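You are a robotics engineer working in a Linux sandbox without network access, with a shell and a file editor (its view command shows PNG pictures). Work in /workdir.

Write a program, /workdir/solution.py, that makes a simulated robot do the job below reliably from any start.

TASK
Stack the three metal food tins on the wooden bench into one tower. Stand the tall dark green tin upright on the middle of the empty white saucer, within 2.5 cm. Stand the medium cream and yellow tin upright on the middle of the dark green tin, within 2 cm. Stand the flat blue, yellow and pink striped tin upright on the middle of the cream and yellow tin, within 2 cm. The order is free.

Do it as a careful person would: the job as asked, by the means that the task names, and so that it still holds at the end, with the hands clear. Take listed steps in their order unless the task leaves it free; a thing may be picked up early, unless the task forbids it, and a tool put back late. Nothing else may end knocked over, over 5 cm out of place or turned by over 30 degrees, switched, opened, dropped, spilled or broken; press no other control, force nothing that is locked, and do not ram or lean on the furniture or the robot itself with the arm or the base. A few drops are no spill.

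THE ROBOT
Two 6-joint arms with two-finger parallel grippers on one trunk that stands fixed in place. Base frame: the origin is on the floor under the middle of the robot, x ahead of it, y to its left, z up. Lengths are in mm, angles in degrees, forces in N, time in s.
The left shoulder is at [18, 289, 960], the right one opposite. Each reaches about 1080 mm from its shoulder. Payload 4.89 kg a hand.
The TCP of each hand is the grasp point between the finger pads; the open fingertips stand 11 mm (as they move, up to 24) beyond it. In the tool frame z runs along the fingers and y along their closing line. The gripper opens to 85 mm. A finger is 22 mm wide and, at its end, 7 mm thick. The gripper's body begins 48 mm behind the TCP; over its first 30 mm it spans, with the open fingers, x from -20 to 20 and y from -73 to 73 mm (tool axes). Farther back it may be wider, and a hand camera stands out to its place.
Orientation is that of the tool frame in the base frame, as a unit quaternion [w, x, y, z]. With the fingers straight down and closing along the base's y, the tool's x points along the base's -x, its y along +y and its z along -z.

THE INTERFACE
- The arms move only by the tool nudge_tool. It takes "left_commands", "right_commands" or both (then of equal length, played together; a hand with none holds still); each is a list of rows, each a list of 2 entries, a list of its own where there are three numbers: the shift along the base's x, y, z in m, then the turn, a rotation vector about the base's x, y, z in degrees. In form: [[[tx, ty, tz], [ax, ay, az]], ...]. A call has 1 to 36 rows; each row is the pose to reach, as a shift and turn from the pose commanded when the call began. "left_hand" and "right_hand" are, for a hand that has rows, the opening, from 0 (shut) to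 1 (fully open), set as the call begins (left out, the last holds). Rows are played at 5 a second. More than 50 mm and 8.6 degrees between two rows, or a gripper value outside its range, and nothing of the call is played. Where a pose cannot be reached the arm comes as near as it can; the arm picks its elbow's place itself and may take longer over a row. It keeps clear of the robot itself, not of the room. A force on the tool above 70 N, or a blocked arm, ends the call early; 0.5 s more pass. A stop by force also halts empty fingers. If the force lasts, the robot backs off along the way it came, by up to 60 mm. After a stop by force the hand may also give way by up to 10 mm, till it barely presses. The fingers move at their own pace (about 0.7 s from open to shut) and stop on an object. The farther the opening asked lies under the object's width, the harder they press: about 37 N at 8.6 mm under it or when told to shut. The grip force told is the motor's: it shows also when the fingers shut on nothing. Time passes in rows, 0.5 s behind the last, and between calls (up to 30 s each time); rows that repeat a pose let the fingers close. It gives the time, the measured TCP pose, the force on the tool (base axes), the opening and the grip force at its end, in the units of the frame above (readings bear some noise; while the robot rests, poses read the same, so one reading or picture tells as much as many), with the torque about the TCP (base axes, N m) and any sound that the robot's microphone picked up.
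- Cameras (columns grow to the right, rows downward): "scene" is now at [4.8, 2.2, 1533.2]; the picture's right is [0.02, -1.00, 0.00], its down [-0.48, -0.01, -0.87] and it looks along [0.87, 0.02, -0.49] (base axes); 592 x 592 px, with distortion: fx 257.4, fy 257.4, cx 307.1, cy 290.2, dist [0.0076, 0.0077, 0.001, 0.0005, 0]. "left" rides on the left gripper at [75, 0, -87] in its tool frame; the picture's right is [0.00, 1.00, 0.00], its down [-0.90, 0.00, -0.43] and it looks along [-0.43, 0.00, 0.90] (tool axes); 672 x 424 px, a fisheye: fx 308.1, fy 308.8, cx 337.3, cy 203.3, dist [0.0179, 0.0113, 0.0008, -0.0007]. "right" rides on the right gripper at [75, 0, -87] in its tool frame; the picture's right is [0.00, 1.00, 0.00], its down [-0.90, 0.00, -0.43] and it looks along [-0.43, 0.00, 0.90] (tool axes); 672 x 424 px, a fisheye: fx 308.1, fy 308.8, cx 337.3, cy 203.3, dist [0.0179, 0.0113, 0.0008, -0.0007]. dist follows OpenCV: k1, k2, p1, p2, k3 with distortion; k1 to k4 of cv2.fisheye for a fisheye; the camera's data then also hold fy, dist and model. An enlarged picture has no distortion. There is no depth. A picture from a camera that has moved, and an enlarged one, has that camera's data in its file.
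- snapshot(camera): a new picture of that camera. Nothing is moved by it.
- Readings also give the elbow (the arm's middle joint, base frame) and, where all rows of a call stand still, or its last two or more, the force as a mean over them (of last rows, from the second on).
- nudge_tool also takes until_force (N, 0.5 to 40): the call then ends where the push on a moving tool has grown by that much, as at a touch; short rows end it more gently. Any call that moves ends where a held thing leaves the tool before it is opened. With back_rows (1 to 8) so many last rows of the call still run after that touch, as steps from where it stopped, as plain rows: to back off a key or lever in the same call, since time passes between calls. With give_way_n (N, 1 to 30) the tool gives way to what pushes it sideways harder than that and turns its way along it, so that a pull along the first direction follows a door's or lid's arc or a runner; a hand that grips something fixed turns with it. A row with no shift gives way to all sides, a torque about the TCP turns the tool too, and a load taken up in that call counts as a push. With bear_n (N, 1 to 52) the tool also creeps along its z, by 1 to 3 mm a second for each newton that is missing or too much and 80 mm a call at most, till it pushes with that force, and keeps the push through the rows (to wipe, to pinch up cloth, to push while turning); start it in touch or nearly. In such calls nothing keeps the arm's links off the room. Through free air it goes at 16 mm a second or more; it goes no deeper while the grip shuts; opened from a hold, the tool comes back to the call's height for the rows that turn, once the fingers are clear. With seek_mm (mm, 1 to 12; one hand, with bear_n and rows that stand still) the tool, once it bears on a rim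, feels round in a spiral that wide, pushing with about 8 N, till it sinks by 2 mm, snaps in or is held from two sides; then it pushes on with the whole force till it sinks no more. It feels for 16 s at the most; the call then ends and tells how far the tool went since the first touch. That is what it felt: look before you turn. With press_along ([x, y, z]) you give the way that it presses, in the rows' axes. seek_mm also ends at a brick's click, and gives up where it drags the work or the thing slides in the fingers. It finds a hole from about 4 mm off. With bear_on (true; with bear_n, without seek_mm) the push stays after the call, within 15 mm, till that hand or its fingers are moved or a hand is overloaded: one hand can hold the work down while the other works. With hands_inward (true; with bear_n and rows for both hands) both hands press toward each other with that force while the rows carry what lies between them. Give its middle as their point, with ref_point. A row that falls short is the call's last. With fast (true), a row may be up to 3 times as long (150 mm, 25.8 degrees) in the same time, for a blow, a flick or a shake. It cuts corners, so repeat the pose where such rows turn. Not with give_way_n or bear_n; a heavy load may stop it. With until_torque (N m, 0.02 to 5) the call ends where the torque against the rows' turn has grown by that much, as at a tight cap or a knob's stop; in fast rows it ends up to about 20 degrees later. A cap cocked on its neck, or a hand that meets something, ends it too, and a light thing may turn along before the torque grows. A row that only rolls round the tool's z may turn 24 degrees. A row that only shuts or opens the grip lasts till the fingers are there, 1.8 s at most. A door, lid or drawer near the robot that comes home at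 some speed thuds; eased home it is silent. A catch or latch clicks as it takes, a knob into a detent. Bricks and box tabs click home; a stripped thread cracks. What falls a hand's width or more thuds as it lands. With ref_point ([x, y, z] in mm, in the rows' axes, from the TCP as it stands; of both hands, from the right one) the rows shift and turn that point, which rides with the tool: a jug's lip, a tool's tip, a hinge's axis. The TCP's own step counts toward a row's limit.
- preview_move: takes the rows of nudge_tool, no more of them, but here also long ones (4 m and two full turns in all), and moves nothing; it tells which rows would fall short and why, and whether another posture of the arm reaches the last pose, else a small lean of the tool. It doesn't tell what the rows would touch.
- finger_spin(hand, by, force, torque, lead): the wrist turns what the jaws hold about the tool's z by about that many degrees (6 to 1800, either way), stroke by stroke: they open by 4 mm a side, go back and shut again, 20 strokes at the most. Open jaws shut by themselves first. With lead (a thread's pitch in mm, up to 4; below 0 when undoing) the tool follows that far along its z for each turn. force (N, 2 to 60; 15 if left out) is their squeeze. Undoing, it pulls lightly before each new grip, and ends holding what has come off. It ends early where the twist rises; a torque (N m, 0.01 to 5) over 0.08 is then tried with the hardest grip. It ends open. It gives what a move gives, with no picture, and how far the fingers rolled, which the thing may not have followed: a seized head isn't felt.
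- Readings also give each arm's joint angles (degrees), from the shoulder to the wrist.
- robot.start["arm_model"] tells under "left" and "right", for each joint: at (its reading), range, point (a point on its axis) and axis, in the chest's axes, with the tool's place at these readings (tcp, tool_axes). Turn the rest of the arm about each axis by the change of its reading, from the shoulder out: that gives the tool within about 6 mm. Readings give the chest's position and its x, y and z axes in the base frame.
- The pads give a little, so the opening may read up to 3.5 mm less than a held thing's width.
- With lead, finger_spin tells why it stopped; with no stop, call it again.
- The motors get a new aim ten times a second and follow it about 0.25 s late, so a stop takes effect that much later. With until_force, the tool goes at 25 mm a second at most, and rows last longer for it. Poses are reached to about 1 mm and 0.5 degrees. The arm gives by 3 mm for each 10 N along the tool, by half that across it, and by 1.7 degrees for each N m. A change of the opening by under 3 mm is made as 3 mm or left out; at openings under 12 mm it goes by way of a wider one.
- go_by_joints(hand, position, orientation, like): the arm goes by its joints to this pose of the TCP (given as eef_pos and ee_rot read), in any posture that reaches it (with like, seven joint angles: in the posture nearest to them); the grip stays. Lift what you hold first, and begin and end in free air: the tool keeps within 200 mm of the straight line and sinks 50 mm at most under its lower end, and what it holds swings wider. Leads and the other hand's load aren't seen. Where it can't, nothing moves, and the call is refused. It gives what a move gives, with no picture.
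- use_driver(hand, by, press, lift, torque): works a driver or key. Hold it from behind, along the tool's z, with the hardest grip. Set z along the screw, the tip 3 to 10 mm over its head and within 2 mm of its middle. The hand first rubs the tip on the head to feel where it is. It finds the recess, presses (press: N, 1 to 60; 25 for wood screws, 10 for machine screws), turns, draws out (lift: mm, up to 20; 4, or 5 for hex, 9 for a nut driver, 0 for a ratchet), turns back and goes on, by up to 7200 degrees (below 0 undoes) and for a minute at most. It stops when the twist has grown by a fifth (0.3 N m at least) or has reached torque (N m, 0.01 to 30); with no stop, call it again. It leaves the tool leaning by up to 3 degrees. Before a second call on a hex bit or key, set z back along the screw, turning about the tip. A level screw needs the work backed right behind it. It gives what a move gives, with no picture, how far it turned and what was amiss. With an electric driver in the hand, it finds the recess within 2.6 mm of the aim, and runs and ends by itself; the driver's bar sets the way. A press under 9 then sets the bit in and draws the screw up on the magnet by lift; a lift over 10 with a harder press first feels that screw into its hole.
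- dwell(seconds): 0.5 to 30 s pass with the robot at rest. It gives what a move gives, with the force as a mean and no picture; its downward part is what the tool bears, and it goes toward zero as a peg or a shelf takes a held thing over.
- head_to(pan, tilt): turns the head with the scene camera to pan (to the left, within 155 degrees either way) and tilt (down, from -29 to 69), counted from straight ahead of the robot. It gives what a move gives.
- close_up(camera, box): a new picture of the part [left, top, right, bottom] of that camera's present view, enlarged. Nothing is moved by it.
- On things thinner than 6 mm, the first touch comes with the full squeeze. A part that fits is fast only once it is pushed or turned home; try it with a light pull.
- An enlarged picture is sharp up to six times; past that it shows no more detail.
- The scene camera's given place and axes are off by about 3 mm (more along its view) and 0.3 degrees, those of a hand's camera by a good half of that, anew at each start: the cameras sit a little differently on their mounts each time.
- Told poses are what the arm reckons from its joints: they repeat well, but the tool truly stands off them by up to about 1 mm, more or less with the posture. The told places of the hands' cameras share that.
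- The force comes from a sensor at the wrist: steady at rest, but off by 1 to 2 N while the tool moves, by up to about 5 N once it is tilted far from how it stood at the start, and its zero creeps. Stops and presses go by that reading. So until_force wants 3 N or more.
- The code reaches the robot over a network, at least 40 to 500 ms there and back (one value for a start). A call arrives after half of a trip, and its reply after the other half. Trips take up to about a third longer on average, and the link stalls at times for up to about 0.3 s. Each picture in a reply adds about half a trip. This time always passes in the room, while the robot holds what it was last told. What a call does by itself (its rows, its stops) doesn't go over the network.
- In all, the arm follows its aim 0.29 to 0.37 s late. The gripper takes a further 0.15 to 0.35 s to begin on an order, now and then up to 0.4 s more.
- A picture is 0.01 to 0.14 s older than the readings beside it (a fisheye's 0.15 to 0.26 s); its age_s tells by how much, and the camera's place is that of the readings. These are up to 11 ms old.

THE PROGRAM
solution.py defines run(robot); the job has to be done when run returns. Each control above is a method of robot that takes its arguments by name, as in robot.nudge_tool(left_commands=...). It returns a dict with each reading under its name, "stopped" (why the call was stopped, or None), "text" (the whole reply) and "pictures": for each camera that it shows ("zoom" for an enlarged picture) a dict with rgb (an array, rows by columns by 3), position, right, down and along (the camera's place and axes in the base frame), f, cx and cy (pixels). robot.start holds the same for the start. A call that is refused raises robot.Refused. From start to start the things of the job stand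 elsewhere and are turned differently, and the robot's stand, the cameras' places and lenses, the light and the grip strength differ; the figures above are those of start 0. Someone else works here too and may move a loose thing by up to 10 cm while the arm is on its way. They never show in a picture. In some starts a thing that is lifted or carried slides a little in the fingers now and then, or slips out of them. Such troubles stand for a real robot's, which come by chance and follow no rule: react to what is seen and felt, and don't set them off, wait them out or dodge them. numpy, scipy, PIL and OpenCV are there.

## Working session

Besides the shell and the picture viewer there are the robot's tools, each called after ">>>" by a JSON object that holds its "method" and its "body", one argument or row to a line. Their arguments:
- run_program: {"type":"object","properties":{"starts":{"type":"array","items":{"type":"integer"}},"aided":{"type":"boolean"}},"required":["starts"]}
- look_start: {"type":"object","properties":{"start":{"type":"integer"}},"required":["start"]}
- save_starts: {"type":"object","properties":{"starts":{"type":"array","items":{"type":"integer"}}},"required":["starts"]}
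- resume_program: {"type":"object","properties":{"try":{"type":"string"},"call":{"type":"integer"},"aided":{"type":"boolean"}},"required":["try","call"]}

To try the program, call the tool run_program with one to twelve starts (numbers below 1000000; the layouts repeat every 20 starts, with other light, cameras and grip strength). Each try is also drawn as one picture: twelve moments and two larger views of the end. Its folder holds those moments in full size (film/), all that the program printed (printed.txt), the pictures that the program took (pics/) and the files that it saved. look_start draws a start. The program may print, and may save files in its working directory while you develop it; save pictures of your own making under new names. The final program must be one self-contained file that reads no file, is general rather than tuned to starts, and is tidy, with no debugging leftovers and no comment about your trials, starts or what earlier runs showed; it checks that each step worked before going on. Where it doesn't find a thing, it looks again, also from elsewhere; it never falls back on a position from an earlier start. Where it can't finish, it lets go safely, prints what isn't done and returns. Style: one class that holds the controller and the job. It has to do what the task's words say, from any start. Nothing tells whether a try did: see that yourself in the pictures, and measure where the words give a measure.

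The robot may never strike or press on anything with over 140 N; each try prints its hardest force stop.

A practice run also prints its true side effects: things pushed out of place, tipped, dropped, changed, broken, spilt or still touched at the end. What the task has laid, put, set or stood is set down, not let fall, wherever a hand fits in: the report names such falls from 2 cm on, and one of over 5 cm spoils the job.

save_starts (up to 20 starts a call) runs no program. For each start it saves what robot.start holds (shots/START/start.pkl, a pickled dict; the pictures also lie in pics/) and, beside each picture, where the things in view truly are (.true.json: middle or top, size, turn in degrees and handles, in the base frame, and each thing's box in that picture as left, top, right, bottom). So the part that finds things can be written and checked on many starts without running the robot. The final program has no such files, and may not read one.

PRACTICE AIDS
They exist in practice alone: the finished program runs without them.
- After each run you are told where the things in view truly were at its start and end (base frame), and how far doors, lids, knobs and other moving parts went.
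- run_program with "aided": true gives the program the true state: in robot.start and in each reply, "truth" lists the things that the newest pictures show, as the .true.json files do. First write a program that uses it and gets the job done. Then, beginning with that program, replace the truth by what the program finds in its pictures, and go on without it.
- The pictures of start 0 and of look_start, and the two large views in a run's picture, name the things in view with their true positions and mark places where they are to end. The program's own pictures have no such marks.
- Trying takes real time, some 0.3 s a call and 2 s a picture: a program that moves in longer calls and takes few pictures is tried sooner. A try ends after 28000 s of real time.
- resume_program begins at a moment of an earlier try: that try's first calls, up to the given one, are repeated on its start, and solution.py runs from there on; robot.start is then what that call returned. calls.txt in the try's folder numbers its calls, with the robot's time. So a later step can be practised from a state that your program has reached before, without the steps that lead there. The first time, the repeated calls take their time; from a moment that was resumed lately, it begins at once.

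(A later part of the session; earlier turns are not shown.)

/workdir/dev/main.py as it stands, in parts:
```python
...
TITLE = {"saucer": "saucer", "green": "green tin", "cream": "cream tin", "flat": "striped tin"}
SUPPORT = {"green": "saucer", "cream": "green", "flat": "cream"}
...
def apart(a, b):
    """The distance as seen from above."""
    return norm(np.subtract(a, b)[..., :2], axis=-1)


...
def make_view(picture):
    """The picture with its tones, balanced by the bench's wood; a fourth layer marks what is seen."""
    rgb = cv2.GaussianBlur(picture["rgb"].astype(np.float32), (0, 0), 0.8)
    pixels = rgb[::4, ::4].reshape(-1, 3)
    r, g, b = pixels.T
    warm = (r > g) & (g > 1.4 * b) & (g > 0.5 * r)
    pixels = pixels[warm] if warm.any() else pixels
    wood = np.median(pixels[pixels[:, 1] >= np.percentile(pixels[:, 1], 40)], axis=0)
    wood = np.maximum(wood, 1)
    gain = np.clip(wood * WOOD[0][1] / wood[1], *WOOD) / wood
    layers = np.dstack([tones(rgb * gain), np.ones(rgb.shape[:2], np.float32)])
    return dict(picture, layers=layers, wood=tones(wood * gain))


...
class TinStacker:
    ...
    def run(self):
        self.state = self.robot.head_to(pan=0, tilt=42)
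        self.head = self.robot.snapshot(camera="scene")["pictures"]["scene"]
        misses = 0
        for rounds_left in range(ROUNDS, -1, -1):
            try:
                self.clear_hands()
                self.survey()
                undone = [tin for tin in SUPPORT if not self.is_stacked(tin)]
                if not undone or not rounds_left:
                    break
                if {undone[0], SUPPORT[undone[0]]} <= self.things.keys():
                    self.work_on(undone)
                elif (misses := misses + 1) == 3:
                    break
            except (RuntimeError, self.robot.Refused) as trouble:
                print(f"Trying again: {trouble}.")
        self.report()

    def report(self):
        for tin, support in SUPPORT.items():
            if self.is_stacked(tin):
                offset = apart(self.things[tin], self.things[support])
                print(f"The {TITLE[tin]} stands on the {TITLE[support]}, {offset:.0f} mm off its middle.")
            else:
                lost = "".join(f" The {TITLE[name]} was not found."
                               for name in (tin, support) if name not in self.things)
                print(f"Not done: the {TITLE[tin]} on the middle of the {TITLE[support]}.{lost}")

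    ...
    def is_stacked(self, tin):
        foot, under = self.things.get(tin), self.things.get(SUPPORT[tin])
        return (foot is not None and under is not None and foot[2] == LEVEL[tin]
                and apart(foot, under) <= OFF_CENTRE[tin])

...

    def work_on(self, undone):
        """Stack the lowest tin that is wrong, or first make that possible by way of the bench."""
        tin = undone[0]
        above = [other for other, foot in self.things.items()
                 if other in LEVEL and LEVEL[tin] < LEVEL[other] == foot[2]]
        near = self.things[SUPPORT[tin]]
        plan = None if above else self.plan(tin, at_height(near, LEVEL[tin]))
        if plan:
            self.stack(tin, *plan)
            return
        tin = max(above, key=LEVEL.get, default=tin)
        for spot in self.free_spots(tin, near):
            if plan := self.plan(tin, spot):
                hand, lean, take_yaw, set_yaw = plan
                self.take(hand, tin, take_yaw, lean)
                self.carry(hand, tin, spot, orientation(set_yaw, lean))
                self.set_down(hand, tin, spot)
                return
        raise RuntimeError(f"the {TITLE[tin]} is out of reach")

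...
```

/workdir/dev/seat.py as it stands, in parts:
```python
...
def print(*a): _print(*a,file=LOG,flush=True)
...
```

```bash
cd /workdir/dev; python3 - <<'E'
s=open('main.py').read()
def rep(a,b):
    global s
    assert s.count(a)==1,a; s=s.replace(a,b)
rep('''                undone = [tin for tin in SUPPORT if not self.is_stacked(tin)]
                if not undone or not rounds_left:
                    break
                if {undone[0], SUPPORT[undone[0]]} <= self.things.keys():
                    self.work_on(undone)
                elif (misses := misses + 1) == 3:
                    break
''','''                tin = next((tin for tin in SUPPORT if not self.is_stacked(tin)), None)
                if tin is None or not rounds_left:
                    break
                found = tin in self.things and SUPPORT[tin] in self.things
                misses = 0 if found else misses + 1
                if found:
                    self.work_on(tin)
                elif misses == 3:
                    break
''')
rep('''    def work_on(self, undone):
        """Stack the lowest tin that is wrong, or first make that possible by way of the bench."""
        tin = undone[0]
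''','''    def work_on(self, tin):
        """Stack the tin, or first make that possible by moving it, or a tin above, to the bench."""
''')
rep('''                offset = apart(self.things[tin], self.things[support])
                print(f"The {TITLE[tin]} stands on the {TITLE[support]}, {offset:.0f} mm off its middle.")
''','''                offset = apart(self.things[tin], self.things[support])
                print(f"The {TITLE[tin]} stands on the {TITLE[support]}, {offset:.0f} mm off centre.")
''')
rep('''    wood = np.median(pixels[pixels[:, 1] >= np.percentile(pixels[:, 1], 40)], axis=0)
    wood = np.maximum(wood, 1)
''','''    lit = pixels[pixels[:, 1] >= np.percentile(pixels[:, 1], 40)]
    wood = np.maximum(np.median(lit, axis=0), 1)
''')
open('main.py','w').write(s)
E
cp main.py ../solution.py; cp main.py v4_solution.py; sed -n '346,640p' main.py
```

```text
                    self.move(hand, [640, y * side, BENCH + 280])
                    views.append(self.hand_view(hand))
                self.park(hand)
            self.things = find_things(views, self.things)
        self.views = [without(view, self.things) for view in views]

    def carried(self):
        """The held tin and its place, if there is one."""
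        if not self.held:
            return {}
        hand, tin, _ = self.held
        return {tin: self.pose(hand)[0] - self.grip_height * UP}

    def look(self, hand, name, expected, tolerance):
        """The thing's place by the hand's camera, or None if it isn't where it is expected."""
        view = without(self.hand_view(hand), self.carried())
        score, foot = best_fit(view, name, expected, tolerance + 15)
        return foot if score > 0.38 and apart(foot, expected) < tolerance else None

    def glance(self, name):
        """The thing's place by the head camera, near where it was last seen, or None."""
        view = without(self.zoom(self.things[name] + 30 * UP, 220), self.carried())
        score, foot = best_fit(view, name, self.things[name], 120)
        return foot if score > 0.53 else None

    def is_stacked(self, tin):
        foot, under = self.things.get(tin), self.things.get(SUPPORT[tin])
        return (foot is not None and under is not None and foot[2] == LEVEL[tin]
                and apart(foot, under) <= OFF_CENTRE[tin])

    # Planning

    def clear_height(self, but=None):
        """A height that passes over the tins and over the crockery on the bench."""
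        tops = [foot[2] + HEIGHT[name] for name, foot in self.things.items() if name != but]
        return max([BENCH + 80, *tops]) + 38

    def crowding(self, tin, rotation):
        """How near the open hand comes to other things when it takes the tin this way."""
        foot = self.things[tin]
        points = foot + GRIP_HEIGHT[tin] * UP + rotation.apply(HAND_OUTLINE)
        cost = 0
        for name, other in self.things.items():
            low = points[points[:, 2] < other[2] + HEIGHT[name] + 8]
            if name != tin and len(low):
                cost += max(0, 20 + RADIUS[name] - apart(low, other).min()) ** 2 / 20
        # The head camera sees the tin, so unknown things can only stand beside or behind it.
        ground = points[points[:, 0] > foot[0] - 25] * [1, 1, 0] + BENCH * UP
        space = ground[:, None] + np.concatenate([ring(8, z, 6) for z in (0, 25)])
        return cost + 20 * clutter(self.views, space, doubt=0.5).mean()

    def plan(self, tin, goal):
        """The hand, lean, taking yaw and setting yaw for a move to the goal, or None."""
        foot = self.things[tin]
        high = max(self.clear_height(tin) + GRIP_HEIGHT[tin], goal[2] + HEIGHT[tin] + 45)
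        options = []
        for hand, lean in product(SIDE, (0, 15, 30)):
            x, y, _ = from_arm_base(hand, goal)
            set_yaw = 0.7 * np.degrees(np.arctan2(y, x)) if lean else 0.0
            at_goal = min(
                spare_reach(hand, at_height(goal, high), orientation(set_yaw, lean)),
                spare_reach(hand, at_height(self.beside(hand, foot, goal), high), orientation(0, lean)))
            for yaw in range(-90, 91, 15):
                rotation = orientation(yaw, lean)
                spare = min(at_goal, spare_reach(hand, at_height(foot, high), rotation))
                if spare > 22:
                    away = abs((np.subtract(self.blocked_yaws, yaw) + 90) % 180 - 90)
                    cost = (self.crowding(tin, rotation) + 0.5 * np.maximum(45 - away, 0).sum()
                            + abs(yaw) / 25 + lean ** 2 / 75 - spare / 200)
                    options.append((cost, hand, lean, yaw, set_yaw))
        return min(options)[1:] if options else None

    @staticmethod
    def beside(hand, source, goal):
        """The point next to the goal, on the side that the tin comes from."""
        side = np.sign(source[1] - goal[1]) if abs(source[1] - goal[1]) > BESIDE else SIDE[hand]
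        return goal + [0, side * BESIDE, 0]

    def free_spots(self, tin, near):
        """Bare places on the bench with room for the tin and the hand, the nearest first."""
        front = min(foot[0] for foot in self.things.values())
        spots = grid([front + 50, 0, BENCH], (50, 600), 25)
        area = np.concatenate([ring(radius, 0, 16) for radius in (15, 40, 65)])
        area = area[area[:, 0] > -30]
        spots = spots[clutter(self.views, spots[:, None] + area) < 0.05]
        for name, foot in self.things.items():
            if name != tin:
                spots = spots[apart(spots, foot) > RADIUS[name] + 100]
        return spots[np.argsort(apart(spots, near))]

    # Moving

    def pose(self, hand):
        w, x, y, z = self.state[f"{hand}_ee_rot"]
        return np.array(self.state[f"{hand}_eef_pos"], float), Rotation.from_quat([x, y, z, w])

    def grips(self, hand, tin):
        return abs(self.state[f"{hand}_width"] - (2 * RADIUS[tin] - 3)) < 5

    def play(self, hand, rows, **options):
        """Play rows and make sure that a held tin is still held. Returns why they were stopped."""
        self.state = self.robot.nudge_tool(**{f"{hand}_commands": rows}, **options)
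        stopped = self.state["stopped"]
        if self.held and ("held thing" in (stopped or "") or not self.grips(*self.held[:2])):
            tin, self.held = self.held[1], None
            raise RuntimeError(f"the {TITLE[tin]} slipped out of the fingers")
        return stopped

    def line(self, hand, target, rotation, step):
        """The rows of a straight move."""
        position, facing = self.pose(hand)
        shift = target - position
        turn = np.zeros(3) if rotation is None else (rotation * facing.inv()).as_rotvec(degrees=True)
        count = int(np.clip(np.ceil(max(norm(shift) / step, norm(turn) / 7)), 1, 35))
        return [[(shift * part / 1000).tolist(), (turn * part).tolist()]
                for part in [*np.arange(1, count + 1) / count, 1.0]]

    def move(self, hand, target, rotation=None):
        """A straight move through free air."""
        stopped = self.play(hand, self.line(hand, target, rotation, 22 if self.held else 40))
        if stopped or norm(self.pose(hand)[0] - target) > 8:
            raise RuntimeError(f"the {hand} hand did not get to its place ({stopped or 'too far'})")

    def feel(self, hand, target):
        """A slow straight move that ends at a touch. Returns whether there was one."""
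        return bool(self.play(hand, self.line(hand, target, None, 4), until_force=TOUCH))

    def set_fingers(self, hand, opening):
        self.play(hand, [[[0, 0, 0], [0, 0, 0]]] * 4, **{f"{hand}_hand": opening})

    def rise(self, hand, z):
        position = self.pose(hand)[0]
        if position[2] < z - 2:
            self.play(hand, self.line(hand, at_height(position, z), None, 20))

    def park(self, hand):
        place = np.array([380, 520 * SIDE[hand], BENCH + 320])
        if norm(self.pose(hand)[0] - place) > 10:
            self.rise(hand, self.clear_height() + 10)
            self.move(hand, place, orientation(0, 0))

    def clear_hands(self):
        """Put down what is still held, and take both hands out of the head camera's view."""
        if self.held:
            self.put_back()
        for hand in SIDE:
            if self.state[f"{hand}_width"] < 82:
                self.set_fingers(hand, 1)
            self.park(hand)

    # The job

    def work_on(self, tin):
        """Stack the tin, or first make that possible by moving it, or a tin above, to the bench."""
        above = [other for other, foot in self.things.items()
                 if other in LEVEL and LEVEL[tin] < LEVEL[other] == foot[2]]
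        near = self.things[SUPPORT[tin]]
        plan = None if above else self.plan(tin, at_height(near, LEVEL[tin]))
        if plan:
            self.stack(tin, *plan)
            return
        tin = max(above, key=LEVEL.get, default=tin)
        for spot in self.free_spots(tin, near):
            if plan := self.plan(tin, spot):
                hand, lean, take_yaw, set_yaw = plan
                self.take(hand, tin, take_yaw, lean)
                self.carry(hand, tin, spot, orientation(set_yaw, lean))
                self.set_down(hand, tin, spot)
                return
        raise RuntimeError(f"the {TITLE[tin]} is out of reach")

    def stack(self, tin, hand, lean, take_yaw, set_yaw):
        """Take the tin, sight its support from beside it, and set the tin on it."""
        support, source = SUPPORT[tin], self.things[tin]
        self.take(hand, tin, take_yaw, lean)
        earlier = None
        for _ in range(4):
            expected = self.things[support]
            self.carry(hand, tin, self.beside(hand, source, expected), orientation(0, lean))
            seen = self.look(hand, support, expected, 30)
            if seen is not None:
                self.carry(hand, tin, seen, orientation(set_yaw, lean))
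            now = self.glance(support)
            if now is not None:
                self.things[support] = now
            if seen is not None and (apart(now, expected) < 6 if now is not None
                                     else earlier is not None and apart(seen, earlier) < 4):
                self.set_down(hand, tin, at_height(seen, LEVEL[tin]))
                return
            earlier = seen
        raise RuntimeError(f"the {TITLE[support]} was not seen where it should be")

    def take(self, hand, tin, yaw, lean):
        """Grip the tin, check the grip by the opening and by sight, and lift."""
        foot = self.hover(hand, tin, yaw, lean)
        aside = orientation(yaw, lean).apply([0, (0, 4, -4)[self.rim_touches % 3], 0])
        if self.feel(hand, foot + aside + GRIP_HEIGHT[tin] * UP):
            over_lid = self.pose(hand)[0][2] - foot[2] - HEIGHT[tin]
            if abs(over_lid - FINGERTIP) < 6:
                self.rim_touches += 1
                raise RuntimeError(f"a finger came down on the rim of the {TITLE[tin]}")
            self.blocked_yaws.append(yaw)
            if over_lid > -2 or len(self.blocked_yaws) == 1:
                raise RuntimeError(f"the fingers met something next to the {TITLE[tin]}")
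            # The tin is hemmed in, so it is gripped just above what is in the way.
            self.rise(hand, self.pose(hand)[0][2] + 8)
        self.set_fingers(hand, 0)
        if not self.grips(hand, tin) or self.look(hand, tin, foot, 12) is None:
            raise RuntimeError(f"the {TITLE[tin]} is not well between the fingers")
        self.held, self.grip_height = (hand, tin, foot), self.pose(hand)[0][2] - foot[2]
        self.blocked_yaws, self.rim_touches = [], 0
        self.move(hand, at_height(foot + aside, self.clear_height(tin) + self.grip_height))

    def hover(self, hand, tin, yaw, lean):
        """Centre the hand just over the tin until its camera confirms it. Returns the tin's place."""
        foot = self.things[tin]
        lid = foot[2] + HEIGHT[tin]
        self.move(hand, at_height(foot, max(lid + 90, self.clear_height() + 10)), orientation(yaw, lean))
        for looks in range(6):
            seen = self.look(hand, tin, foot, 12 if looks else 30)
            if seen is None:
                raise RuntimeError(f"the {TITLE[tin]} is no longer where it was")
            if looks >= 2 and apart(seen, foot) < 1.5:
                return seen
            foot = seen
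            if self.feel(hand, at_height(foot, lid + 30)):
                self.blocked_yaws.append(yaw)
                raise RuntimeError(f"the hand met something near the {TITLE[tin]}")
        raise RuntimeError(f"the {TITLE[tin]} does not stand still")

    def carry(self, hand, tin, goal, rotation):
        """Bring the held tin over the goal, first drawing it forward from among the crockery."""
        target = at_height(goal, self.clear_height(tin) + self.grip_height)
        position = self.pose(hand)[0]
        if position[0] > target[0] + 40:
            self.move(hand, np.array([target[0], position[1], target[2]]))
        self.move(hand, target, rotation)

    def set_down(self, hand, tin, foot):
        """Lower the tin until it is borne at the right height, and only then let go."""
        touched = self.feel(hand, foot + (self.grip_height - 9) * UP)
        # A tin that has slid in the fingers arrives early, by the depth of the grip at most.
        if not touched or self.pose(hand)[0][2] > foot[2] + HEIGHT[tin] + FINGERTIP:
            raise RuntimeError(f"the {TITLE[tin]} did not come to rest at the right height")
        if foot[2] == LEVEL[tin] and SUPPORT[tin] == "saucer":
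            self.settle(hand)
        self.held = None
        self.things[tin] = foot
        self.set_fingers(hand, 1)

    def settle(self, hand):
        """The saucer's well is a close fit: small turns under a light push sink the tin into it."""
        touch_height = self.pose(hand)[0][2]
        for swing in (8, -8):
            turns = [[[0, 0, 0], [0, 0, swing * float(np.sin(i * np.pi / 3))]] for i in range(1, 25)]
            self.play(hand, turns, bear_n=7, give_way_n=1, press_along=[0, 0, -1])
            if self.pose(hand)[0][2] < touch_height - 2.5:
                return

    def put_back(self):
        """Stand the held tin on the bench: where it came from, or else on a free spot."""
        hand, tin, source = self.held
        spots = [source] if source[2] == BENCH else []
        spots += [spot for spot in self.free_spots(tin, source) if apart(spot, source) > 80][:12:4]
        for spot in spots:
            try:
                self.rise(hand, self.clear_height(tin) + self.grip_height)
                self.carry(hand, tin, spot, None)
                self.set_down(hand, tin, spot)
            except RuntimeError as trouble:
                print(f"Putting back: {trouble}.")
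            if not self.held:
                return
        self.feel(hand, at_height(self.pose(hand)[0], BENCH + self.grip_height - 9))
        self.held = None


def run(robot):
    TinStacker(robot).run()
```

>>> {"method": "run_program", "body": {
  "starts": [169,170,171,172,173,174,175,176,177,178,179,180]
}}

```text
start 169: the program ran to its end; ended at 134 s after 71 calls; force stops 0; side effects: none; picture: runs/017_start169/film.png
truly, at the start (base frame, mm): tin of red peppers middle [687.0, -421.0, 920.0], turned 168.0 degrees; saucer middle [720.0, 135.0, 888.0], turned 180.0 degrees; tin of sweetcorn middle [687.0, -69.0, 910.0], turned -67.0 degrees; tin of tuna middle [688.0, 435.0, 898.0], turned 5.0 degrees
truly, at the end (base frame, mm): tin of red peppers middle [720.0, 133.0, 925.0], turned -149.0 degrees; saucer middle [720.0, 133.0, 888.0], turned -178.0 degrees; tin of sweetcorn middle [720.0, 132.0, 995.0], turned -67.0 degrees; tin of tuna middle [721.0, 132.0, 1043.0], turned 5.0 degrees
truly, parts that move: grape press ram slides from 0 (shut) to 62 (open) mm: -0 at the start, -0 to -0 on the way, -0 at the end; bread grater crank turns from 0 (shut) to 360 (open) degrees: 0 at the start, 0 to 0 on the way, 0 at the end; almond mill crank turns from 0 (shut) to 360 (open) degrees: 0 at the start, 0 to 0 on the way, 0 at the end; yoghurt maker start button slides from 0 (shut) to 3 (open) mm: -0 at the start, -0 to -0 on the way, -0 at the end
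The green tin stands on the saucer, 4 mm off centre.
The cream tin stands on the green tin, 2 mm off centre.
The striped tin stands on the cream tin, 2 mm off centre.

start 170: the program ran to its end; ended at 136 s after 71 calls; force stops 0; side effects: none; picture: runs/017_start170/film.png
truly, at the start (base frame, mm): tin of red peppers middle [671.0, -284.0, 920.0], turned 135.0 degrees; saucer middle [720.0, 197.0, 888.0], turned 180.0 degrees; tin of sweetcorn middle [701.0, 24.0, 910.0], turned -55.0 degrees; tin of tuna middle [675.0, 551.0, 898.0], turned -84.0 degrees; bunch of grapes middle [840.0, -236.0, 907.0], turned 180.0 degrees; dry crust middle [821.0, -33.0, 898.0], turned -180.0 degrees; grape dish middle [840.0, -273.0, 891.0], turned 180.0 degrees; bunch of grapes middle [840.0, -311.0, 907.0], turned 180.0 degrees; dry crust middle [860.0, -57.0, 897.0], turned -179.0 degrees; lid of the almonds jar middle [850.0, 277.0, 994.0], turned -90.0 degrees; crust dish middle [850.0, -33.0, 889.0], turned 180.0 degrees; dry crust middle [866.0, -7.0, 898.0], turned -180.0 degrees; jar of almonds middle [850.0, 277.0, 939.0], turned -90.0 degrees; small glass middle [810.0, -443.0, 925.0], turned 180.0 degrees; crumb dish middle [850.0, 117.0, 903.0], turned 180.0 degrees; bottle of cultured milk cap middle [820.0, 520.0, 1073.0], turned -90.0 degrees
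truly, at the end (base frame, mm): tin of red peppers middle [721.0, 195.0, 925.0], turned -178.0 degrees; saucer middle [721.0, 195.0, 888.0], turned 172.0 degrees; tin of sweetcorn middle [721.0, 195.0, 995.0], turned -55.0 degrees; tin of tuna middle [719.0, 193.0, 1043.0], turned -99.0 degrees
truly, parts that move: bread grater crank turns from 0 (shut) to 360 (open) degrees: 0 at the start, 0 to 0 on the way, 0 at the end; grape press ram slides from 0 (shut) to 62 (open) mm: -0 at the start, -0 to -0 on the way, -0 at the end; almond mill crank turns from 0 (shut) to 360 (open) degrees: 0 at the start, 0 to 0 on the way, 0 at the end; yoghurt maker start button slides from 0 (shut) to 3 (open) mm: -0 at the start, -0 to -0 on the way, -0 at the end
The green tin stands on the saucer, 2 mm off centre.
The cream tin stands on the green tin, 0 mm off centre.
The striped tin stands on the cream tin, 2 mm off centre.

start 171: the program ran to its end; ended at 148 s after 71 calls; force stops 0; side effects: none; picture: runs/017_start171/film.png
truly, at the start (base frame, mm): tin of red peppers middle [690.0, -396.0, 920.0], turned 87.0 degrees; saucer middle [697.0, 43.0, 888.0], turned -35.0 degrees; tin of sweetcorn middle [686.0, -180.0, 910.0], turned -89.0 degrees; tin of tuna middle [663.0, 290.0, 898.0], turned 108.0 degrees; bunch of grapes middle [840.0, -389.0, 907.0], turned 180.0 degrees; bunch of grapes middle [840.0, -464.0, 907.0], turned 180.0 degrees; grape dish middle [840.0, -426.0, 891.0], turned 180.0 degrees; dry crust middle [821.0, -186.0, 898.0], turned -180.0 degrees; dry crust middle [860.0, -210.0, 897.0], turned -179.0 degrees; small glass middle [810.0, -596.0, 925.0], turned 180.0 degrees; crust dish middle [850.0, -186.0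, 889.0], turned 180.0 degrees; dry crust middle [866.0, -160.0, 898.0], turned -180.0 degrees
truly, at the end (base frame, mm): tin of red peppers middle [697.0, 42.0, 925.0], turned 83.0 degrees; saucer middle [697.0, 42.0, 888.0], turned -36.0 degrees; tin of sweetcorn middle [697.0, 41.0, 995.0], turned -89.0 degrees; tin of tuna middle [697.0, 40.0, 1043.0], turned 108.0 degrees
truly, parts that move: grape press ram slides from 0 (shut) to 62 (open) mm: -0 at the start, -0 to -0 on the way, -0 at the end; bread grater crank turns from 0 (shut) to 360 (open) degrees: 0 at the start, 0 to 0 on the way, 0 at the end; almond mill crank turns from 0 (shut) to 360 (open) degrees: 0 at the start, 0 to 0 on the way, 0 at the end; yoghurt maker start button slides from 0 (shut) to 3 (open) mm: -0 at the start, -0 to -0 on the way, -0 at the end
The green tin stands on the saucer, 4 mm off centre.
The cream tin stands on the green tin, 2 mm off centre.
The striped tin stands on the cream tin, 2 mm off centre.

start 172: the program ran to its end; ended at 188 s after 96 calls; force stops 0; side effects: none; picture: runs/017_start172/film.png
truly, at the start (base frame, mm): tin of red peppers middle [673.0, -259.0, 920.0], turned -123.0 degrees; saucer middle [695.0, 107.0, 888.0], turned -22.0 degrees; tin of sweetcorn middle [665.0, -72.0, 910.0], turned 31.0 degrees; tin of tuna middle [676.0, 361.0, 898.0], turned 31.0 degrees; lid of the almonds jar middle [850.0, 204.0, 994.0], turned -90.0 degrees; jar of almonds middle [850.0, 204.0, 939.0], turned -90.0 degrees; bottle of cultured milk cap middle [820.0, 520.0, 1073.0], turned -90.0 degrees; dry crust middle [821.0, -106.0, 898.0], turned -180.0 degrees; bunch of grapes middle [840.0, -309.0, 907.0],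 turned 180.0 degrees; almond dish middle [850.0, 344.0, 903.0], turned 180.0 degrees
truly, at the end (base frame, mm): tin of red peppers middle [697.0, 104.0, 925.0], turned -120.0 degrees; saucer middle [697.0, 104.0, 888.0], turned -22.0 degrees; tin of sweetcorn middle [697.0, 103.0, 995.0], turned 55.0 degrees; tin of tuna middle [698.0, 102.0, 1043.0], turned 28.0 degrees
truly, parts that move: bread grater crank turns from 0 (shut) to 360 (open) degrees: 0 at the start, 0 to 0 on the way, 0 at the end; grape press ram slides from 0 (shut) to 62 (open) mm: -0 at the start, -0 to -0 on the way, -0 at the end; almond mill crank turns from 0 (shut) to 360 (open) degrees: 0 at the start, 0 to 0 on the way, 0 at the end; yoghurt maker start button slides from 0 (shut) to 3 (open) mm: -0 at the start, -0 to -0 on the way, -0 at the end
Trying again: the cream tin is no longer where it was.
Trying again: the striped tin slipped out of the fingers.
The green tin stands on the saucer, 4 mm off centre.
The cream tin stands on the green tin, 3 mm off centre.
The striped tin stands on the cream tin, 2 mm off centre.

start 173: the program ran to its end; ended at 150 s after 72 calls; force stops 0; side effects: none; picture: runs/017_start173/film.png
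truly, at the start (base frame, mm): tin of red peppers middle [682.0, -518.0, 920.0], turned 106.0 degrees; saucer middle [685.0, -1.0, 888.0], turned -11.0 degrees; tin of sweetcorn middle [719.0, -297.0, 910.0], turned -104.0 degrees; tin of tuna middle [747.0, 129.0, 898.0], turned -96.0 degrees; jar of almonds middle [850.0, 107.0, 939.0], turned -90.0 degrees
truly, at the end (base frame, mm): tin of red peppers middle [685.0, -2.0, 925.0], turned 117.0 degrees; saucer middle [685.0, -2.0, 888.0], turned -20.0 degrees; tin of sweetcorn middle [685.0, -5.0, 995.0], turned -104.0 degrees; tin of tuna middle [687.0, -3.0, 1043.0], turned -96.0 degrees
truly, parts that move: grape press ram slides from 0 (shut) to 62 (open) mm: -0 at the start, -0 to -0 on the way, -0 at the end; wine cask tap turns from 0 (shut) to 90 (open) degrees: 0 at the start, 0 to 0 on the way, 0 at the end; bread grater crank turns from 0 (shut) to 360 (open) degrees: 0 at the start, 0 to 0 on the way, 0 at the end; almond mill crank turns from 0 (shut) to 360 (open) degrees: 0 at the start, 0 to 0 on the way, 0 at the end
The green tin stands on the saucer, 5 mm off centre.
The cream tin stands on the green tin, 3 mm off centre.
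The striped tin stands on the cream tin, 4 mm off centre.

start 174: the program ran to its end; ended at 163 s after 86 calls; force stops 0; side effects: none; picture: runs/017_start174/film.png
truly, at the start (base frame, mm): tin of red peppers middle [621.0, -354.0, 920.0], turned 68.0 degrees; saucer middle [637.0, -54.0, 888.0], turned 77.0 degrees; tin of sweetcorn middle [661.0, -199.0, 910.0], turned 147.0 degrees; tin of tuna middle [637.0, 398.0, 898.0], turned -61.0 degrees; lid of the almonds jar middle [800.0, 90.0, 994.0], turned -90.0 degrees; bunch of grapes middle [790.0, -423.0, 907.0], turned 180.0 degrees; dry crust middle [771.0, -220.0, 898.0], turned -180.0 degrees; dry crust middle [810.0, -244.0, 897.0], turned -179.0 degrees; jar of almonds middle [800.0, 90.0, 939.0], turned -90.0 degrees; grape dish middle [790.0, -460.0, 891.0], turned 180.0 degrees; bunch of grapes middle [790.0, -498.0, 907.0], turned 180.0 degrees; crust dish middle [800.0, -220.0, 889.0], turned 180.0 degrees; dry crust middle [816.0, -194.0, 898.0], turned -180.0 degrees; almond dish middle [800.0, 230.0, 903.0], turned 180.0 degrees; small glass middle [760.0, -630.0, 925.0], turned 180.0 degrees; crumb dish middle [800.0, -70.0, 903.0], turned 180.0 degrees
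truly, at the end (base frame, mm): tin of red peppers middle [638.0, -54.0, 925.0], turned 68.0 degrees; saucer middle [638.0, -54.0, 888.0], turned 75.0 degrees; tin of sweetcorn middle [637.0, -55.0, 995.0], turned 147.0 degrees; tin of tuna middle [639.0, -52.0, 1043.0], turned -61.0 degrees; bottle of cultured milk cap middle [770.0, 520.0, 1073.0], turned -90.0 degrees
truly, parts that move: grape press ram slides from 0 (shut) to 62 (open) mm: -0 at the start, -0 to -0 on the way, -0 at the end; bread grater crank turns from 0 (shut) to 360 (open) degrees: 0 at the start, 0 to 0 on the way, 0 at the end; almond mill crank turns from 0 (shut) to 360 (open) degrees: 0 at the start, 0 to 0 on the way, 0 at the end; yoghurt maker start button slides from 0 (shut) to 3 (open) mm: -0 at the start, -0 to -0 on the way, -0 at the end
Trying again: the green tin slipped out of the fingers.
The green tin stands on the saucer, 5 mm off centre.
The cream tin stands on the green tin, 2 mm off centre.
The striped tin stands on the cream tin, 3 mm off centre.

start 175: the program ran to its end; ended at 143 s after 80 calls; force stops 0; side effects: none; picture: runs/017_start175/film.png
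truly, at the start (base frame, mm): tin of red peppers middle [617.0, -353.0, 920.0], turned 162.0 degrees; saucer middle [670.0, 76.0, 888.0], turned -9.0 degrees; tin of sweetcorn middle [652.0, -58.0, 910.0], turned -3.0 degrees; tin of tuna middle [669.0, 242.0, 898.0], turned -121.0 degrees; lid of the almonds jar middle [800.0, 196.0, 994.0], turned -90.0 degrees; jar of almonds middle [800.0, 196.0, 939.0], turned -90.0 degrees; crumb dish middle [800.0, 36.0, 903.0], turned 180.0 degrees; almond dish middle [800.0, 336.0, 903.0], turned 180.0 degrees; bunch of grapes middle [790.0, -317.0, 907.0], turned 180.0 degrees; bunch of grapes middle [790.0, -392.0, 907.0], turned 180.0 degrees; dry crust middle [771.0, -114.0, 898.0], turned -180.0 degrees; grape dish middle [790.0, -354.0, 891.0], turned 180.0 degrees; dry crust middle [816.0, -88.0, 898.0], turned -180.0 degrees; small glass middle [760.0, -524.0, 925.0], turned 180.0 degrees; bottle of cultured milk cap middle [770.0, 520.0, 1073.0], turned -90.0 degrees
truly, at the end (base frame, mm): tin of red peppers middle [670.0, 75.0, 925.0], turned 161.0 degrees; saucer middle [670.0, 75.0, 888.0], turned -12.0 degrees; tin of sweetcorn middle [669.0, 72.0, 995.0], turned -7.0 degrees; tin of tuna middle [670.0, 70.0, 1043.0], turned -120.0 degrees; bottle of cultured milk cap middle [770.0, 520.0, 1073.0], turned -90.0 degrees
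truly, parts that move: grape press ram slides from 0 (shut) to 62 (open) mm: -0 at the start, -0 to -0 on the way, -0 at the end; bread grater crank turns from 0 (shut) to 360 (open) degrees: 0 at the start, 0 to 0 on the way, 0 at the end; almond mill crank turns from 0 (shut) to 360 (open) degrees: 0 at the start, 0 to 0 on the way, 0 at the end; yoghurt maker start button slides from 0 (shut) to 3 (open) mm: -0 at the start, -0 to -0 on the way, -0 at the end
Trying again: the cream tin is no longer where it was.
The green tin stands on the saucer, 5 mm off centre.
The cream tin stands on the green tin, 3 mm off centre.
The striped tin stands on the cream tin, 3 mm off centre.

start 176: the program ran to its end; ended at 131 s after 71 calls; force stops 0; side effects: none; picture: runs/017_start176/film.png
truly, at the start (base frame, mm): tin of red peppers middle [614.0, -250.0, 920.0], turned 180.0 degrees; saucer middle [624.0, 59.0, 888.0], turned -87.0 degrees; tin of sweetcorn middle [623.0, -111.0, 910.0], turned -64.0 degrees; tin of tuna middle [621.0, 342.0, 898.0], turned 33.0 degrees; lid of the almonds jar middle [754.0, 150.0, 994.0], turned -90.0 degrees; jar of almonds middle [754.0, 150.0, 939.0], turned -90.0 degrees; crumb dish middle [754.0, -10.0, 903.0], turned -180.0 degrees; almond dish middle [754.0, 290.0, 903.0], turned -180.0 degrees; bunch of grapes middle [744.0, -362.0, 907.0], turned 180.0 degrees; dry crust middle [725.0, -160.0, 898.0], turned -180.0 degrees; dry crust middle [770.0, -134.0, 898.0], turned -180.0 degrees; bunch of grapes middle [744.0, -437.0, 907.0], turned 180.0 degrees; grape dish middle [744.0, -400.0, 891.0], turned 180.0 degrees; dry crust middle [764.0, -183.0, 897.0], turned -179.0 degrees; crust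 dish middle [754.0, -160.0, 889.0], turned 180.0 degrees
truly, at the end (base frame, mm): tin of red peppers middle [623.0, 59.0, 925.0], turned 180.0 degrees; saucer middle [623.0, 59.0, 888.0], turned -83.0 degrees; tin of sweetcorn middle [624.0, 59.0, 995.0], turned -64.0 degrees; tin of tuna middle [623.0, 60.0, 1043.0], turned 33.0 degrees; bottle of cultured milk cap middle [770.0, 520.0, 1073.0], turned -90.0 degrees; small glass middle [714.0, -570.0, 925.0], turned -180.0 degrees
truly, parts that move: bread grater crank turns from 0 (shut) to 360 (open) degrees: 0 at the start, 0 to 0 on the way, 0 at the end; almond mill crank turns from 0 (shut) to 360 (open) degrees: 0 at the start, 0 to 0 on the way, 0 at the end; yoghurt maker start button slides from 0 (shut) to 3 (open) mm: -0 at the start, -0 to -0 on the way, -0 at the end
The green tin stands on the saucer, 3 mm off centre.
The cream tin stands on the green tin, 1 mm off centre.
The striped tin stands on the cream tin, 2 mm off centre.

start 177: the program ran to its end; ended at 143 s after 81 calls; force stops 0; side effects: none; picture: runs/017_start177/film.png
truly, at the start (base frame, mm): tin of red peppers middle [666.0, -402.0, 920.0], turned -74.0 degrees; saucer middle [684.0, 47.0, 888.0], turned -70.0 degrees; tin of sweetcorn middle [675.0, -171.0, 910.0], turned -11.0 degrees; tin of tuna middle [680.0, 223.0, 898.0], turned -167.0 degrees; bunch of grapes middle [840.0, -400.0, 907.0], turned 180.0 degrees; dry crust middle [821.0, -197.0, 898.0], turned -180.0 degrees; grape dish middle [840.0, -437.0, 891.0], turned 180.0 degrees; dry crust middle [860.0, -221.0, 897.0], turned -179.0 degrees; bunch of grapes middle [840.0, -475.0, 907.0], turned 180.0 degrees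; crust dish middle [850.0, -197.0, 889.0], turned 180.0 degrees; dry crust middle [866.0, -171.0, 898.0], turned -180.0 degrees; small glass middle [810.0, -607.0, 925.0], turned 180.0 degrees
truly, at the end (base frame, mm): tin of red peppers middle [683.0, 48.0, 925.0], turned -62.0 degrees; saucer middle [683.0, 48.0, 888.0], turned -73.0 degrees; tin of sweetcorn middle [683.0, 50.0, 995.0], turned -11.0 degrees; tin of tuna middle [683.0, 52.0, 1043.0], turned -167.0 degrees
truly, parts that move: grape press ram slides from 0 (shut) to 62 (open) mm: -0 at the start, -0 to -0 on the way, -0 at the end; bread grater crank turns from 0 (shut) to 360 (open) degrees: 0 at the start, 0 to 0 on the way, 0 at the end; almond mill crank turns from 0 (shut) to 360 (open) degrees: 0 at the start, 0 to 0 on the way, 0 at the end; yoghurt maker start button slides from 0 (shut) to 3 (open) mm: -0 at the start, -0 to -0 on the way, -0 at the end
Trying again: the green tin is no longer where it was.
The green tin stands on the saucer, 5 mm off centre.
The cream tin stands on the green tin, 3 mm off centre.
The striped tin stands on the cream tin, 1 mm off centre.

start 178: the program ran to its end; ended at 127 s after 71 calls; force stops 0; side effects: none; picture: runs/017_start178/film.png
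truly, at the start (base frame, mm): tin of red peppers middle [632.0, -274.0, 920.0], turned -161.0 degrees; saucer middle [666.0, 151.0, 888.0], turned -16.0 degrees; tin of sweetcorn middle [628.0, -54.0, 910.0], turned 34.0 degrees; tin of tuna middle [620.0, 290.0, 898.0], turned -19.0 degrees; bunch of grapes middle [790.0, -341.0, 907.0], turned 180.0 degrees; bunch of grapes middle [790.0, -266.0, 907.0], turned 180.0 degrees; small glass middle [760.0, -473.0, 925.0], turned 180.0 degrees; grape dish middle [790.0, -303.0, 891.0], turned 180.0 degrees; dry crust middle [771.0, -63.0, 898.0], turned -180.0 degrees; dry crust middle [810.0, -87.0, 897.0], turned -179.0 degrees; crust dish middle [800.0, -63.0, 889.0], turned 180.0 degrees; clay wine jug middle [709.0, -670.0, 940.0], turned 180.0 degrees; lid of the almonds jar middle [800.0, 247.0, 994.0], turned -90.0 degrees; grape press ram middle [1020.0, -400.0, 1133.0], slid to -0.0 (shut 0.0, open 62.0); dry crust middle [816.0, -37.0, 898.0], turned -180.0 degrees
truly, at the end (base frame, mm): tin of red peppers middle [667.0, 149.0, 925.0], turned -128.0 degrees; saucer middle [667.0, 149.0, 888.0], turned -13.0 degrees; tin of sweetcorn middle [666.0, 150.0, 995.0], turned 34.0 degrees; tin of tuna middle [666.0, 150.0, 1043.0], turned -19.0 degrees; bottle of cultured milk cap middle [770.0, 570.0, 1073.0], turned -90.0 degrees
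truly, parts that move: grape press ram slides from 0 (shut) to 62 (open) mm: -0 at the start, -0 to -0 on the way, -0 at the end; bread grater crank turns from 0 (shut) to 360 (open) degrees: 0 at the start, 0 to 0 on the way, 0 at the end; almond mill crank turns from 0 (shut) to 360 (open) degrees: 0 at the start, 0 to 0 on the way, 0 at the end; yoghurt maker start button slides from 0 (shut) to 3 (open) mm: -0 at the start, -0 to -0 on the way, -0 at the end
The green tin stands on the saucer, 4 mm off centre.
The cream tin stands on the green tin, 2 mm off centre.
The striped tin stands on the cream tin, 3 mm off centre.

start 179: the program ran to its end; ended at 125 s after 71 calls; force stops 0; side effects: none; picture: runs/017_start179/film.png
truly, at the start (base frame, mm): tin of red peppers middle [664.0, -168.0, 920.0], turned -170.0 degrees; saucer middle [639.0, 101.0, 888.0], turned 117.0 degrees; tin of sweetcorn middle [614.0, -45.0, 910.0], turned -136.0 degrees; tin of tuna middle [640.0, 341.0, 898.0], turned 97.0 degrees; lid of the almonds jar middle [800.0, 186.0, 994.0], turned -90.0 degrees; bottle of cultured milk cap middle [770.0, 520.0, 1073.0], turned -90.0 degrees; jar of almonds middle [800.0, 186.0, 939.0], turned -90.0 degrees; almond dish middle [800.0, 326.0, 903.0], turned -180.0 degrees; bottle of cultured milk middle [770.0, 520.0, 979.0], turned -90.0 degrees
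truly, at the end (base frame, mm): tin of red peppers middle [640.0, 98.0, 925.0], turned -170.0 degrees; saucer middle [640.0, 98.0, 888.0], turned 106.0 degrees; tin of sweetcorn middle [641.0, 96.0, 995.0], turned -136.0 degrees; tin of tuna middle [642.0, 101.0, 1043.0], turned 98.0 degrees; bottle of cultured milk cap middle [770.0, 520.0, 1073.0], turned -90.0 degrees
truly, parts that move: bread grater crank turns from 0 (shut) to 360 (open) degrees: 0 at the start, 0 to 0 on the way, 0 at the end; almond mill crank turns from 0 (shut) to 360 (open) degrees: 0 at the start, 0 to 0 on the way, 0 at the end; yoghurt maker start button slides from 0 (shut) to 3 (open) mm: -0 at the start, -0 to -0 on the way, -0 at the end
The green tin stands on the saucer, 4 mm off centre.
The cream tin stands on the green tin, 3 mm off centre.
The striped tin stands on the cream tin, 6 mm off centre.

start 180: the program ran to its end; ended at 153 s after 71 calls; force stops 0; side effects: none; picture: runs/017_start180/film.png
truly, at the start (base frame, mm): tin of red peppers middle [675.0, -260.0, 920.0], turned -161.0 degrees; saucer middle [739.0, 19.0, 888.0], turned 106.0 degrees; tin of sweetcorn middle [722.0, -115.0, 910.0], turned -104.0 degrees; tin of tuna middle [735.0, 285.0, 898.0], turned -63.0 degrees; dry crust middle [851.0, -160.0, 898.0], turned -180.0 degrees
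truly, at the end (base frame, mm): tin of red peppers middle [740.0, 18.0, 925.0], turned -160.0 degrees; saucer middle [740.0, 18.0, 888.0], turned 100.0 degrees; tin of sweetcorn middle [741.0, 17.0, 995.0], turned -103.0 degrees; tin of tuna middle [740.0, 19.0, 1043.0], turned -63.0 degrees
truly, parts that move: bread grater crank turns from 0 (shut) to 360 (open) degrees: 0 at the start, 0 to 0 on the way, 0 at the end; almond mill crank turns from 0 (shut) to 360 (open) degrees: 0 at the start, 0 to 0 on the way, 0 at the end; yoghurt maker start button slides from 0 (shut) to 3 (open) mm: -0 at the start, -0 to -0 on the way, -0 at the end
The green tin stands on the saucer, 0 mm off centre.
The cream tin stands on the green tin, 3 mm off centre.
The striped tin stands on the cream tin, 2 mm off centre.
```

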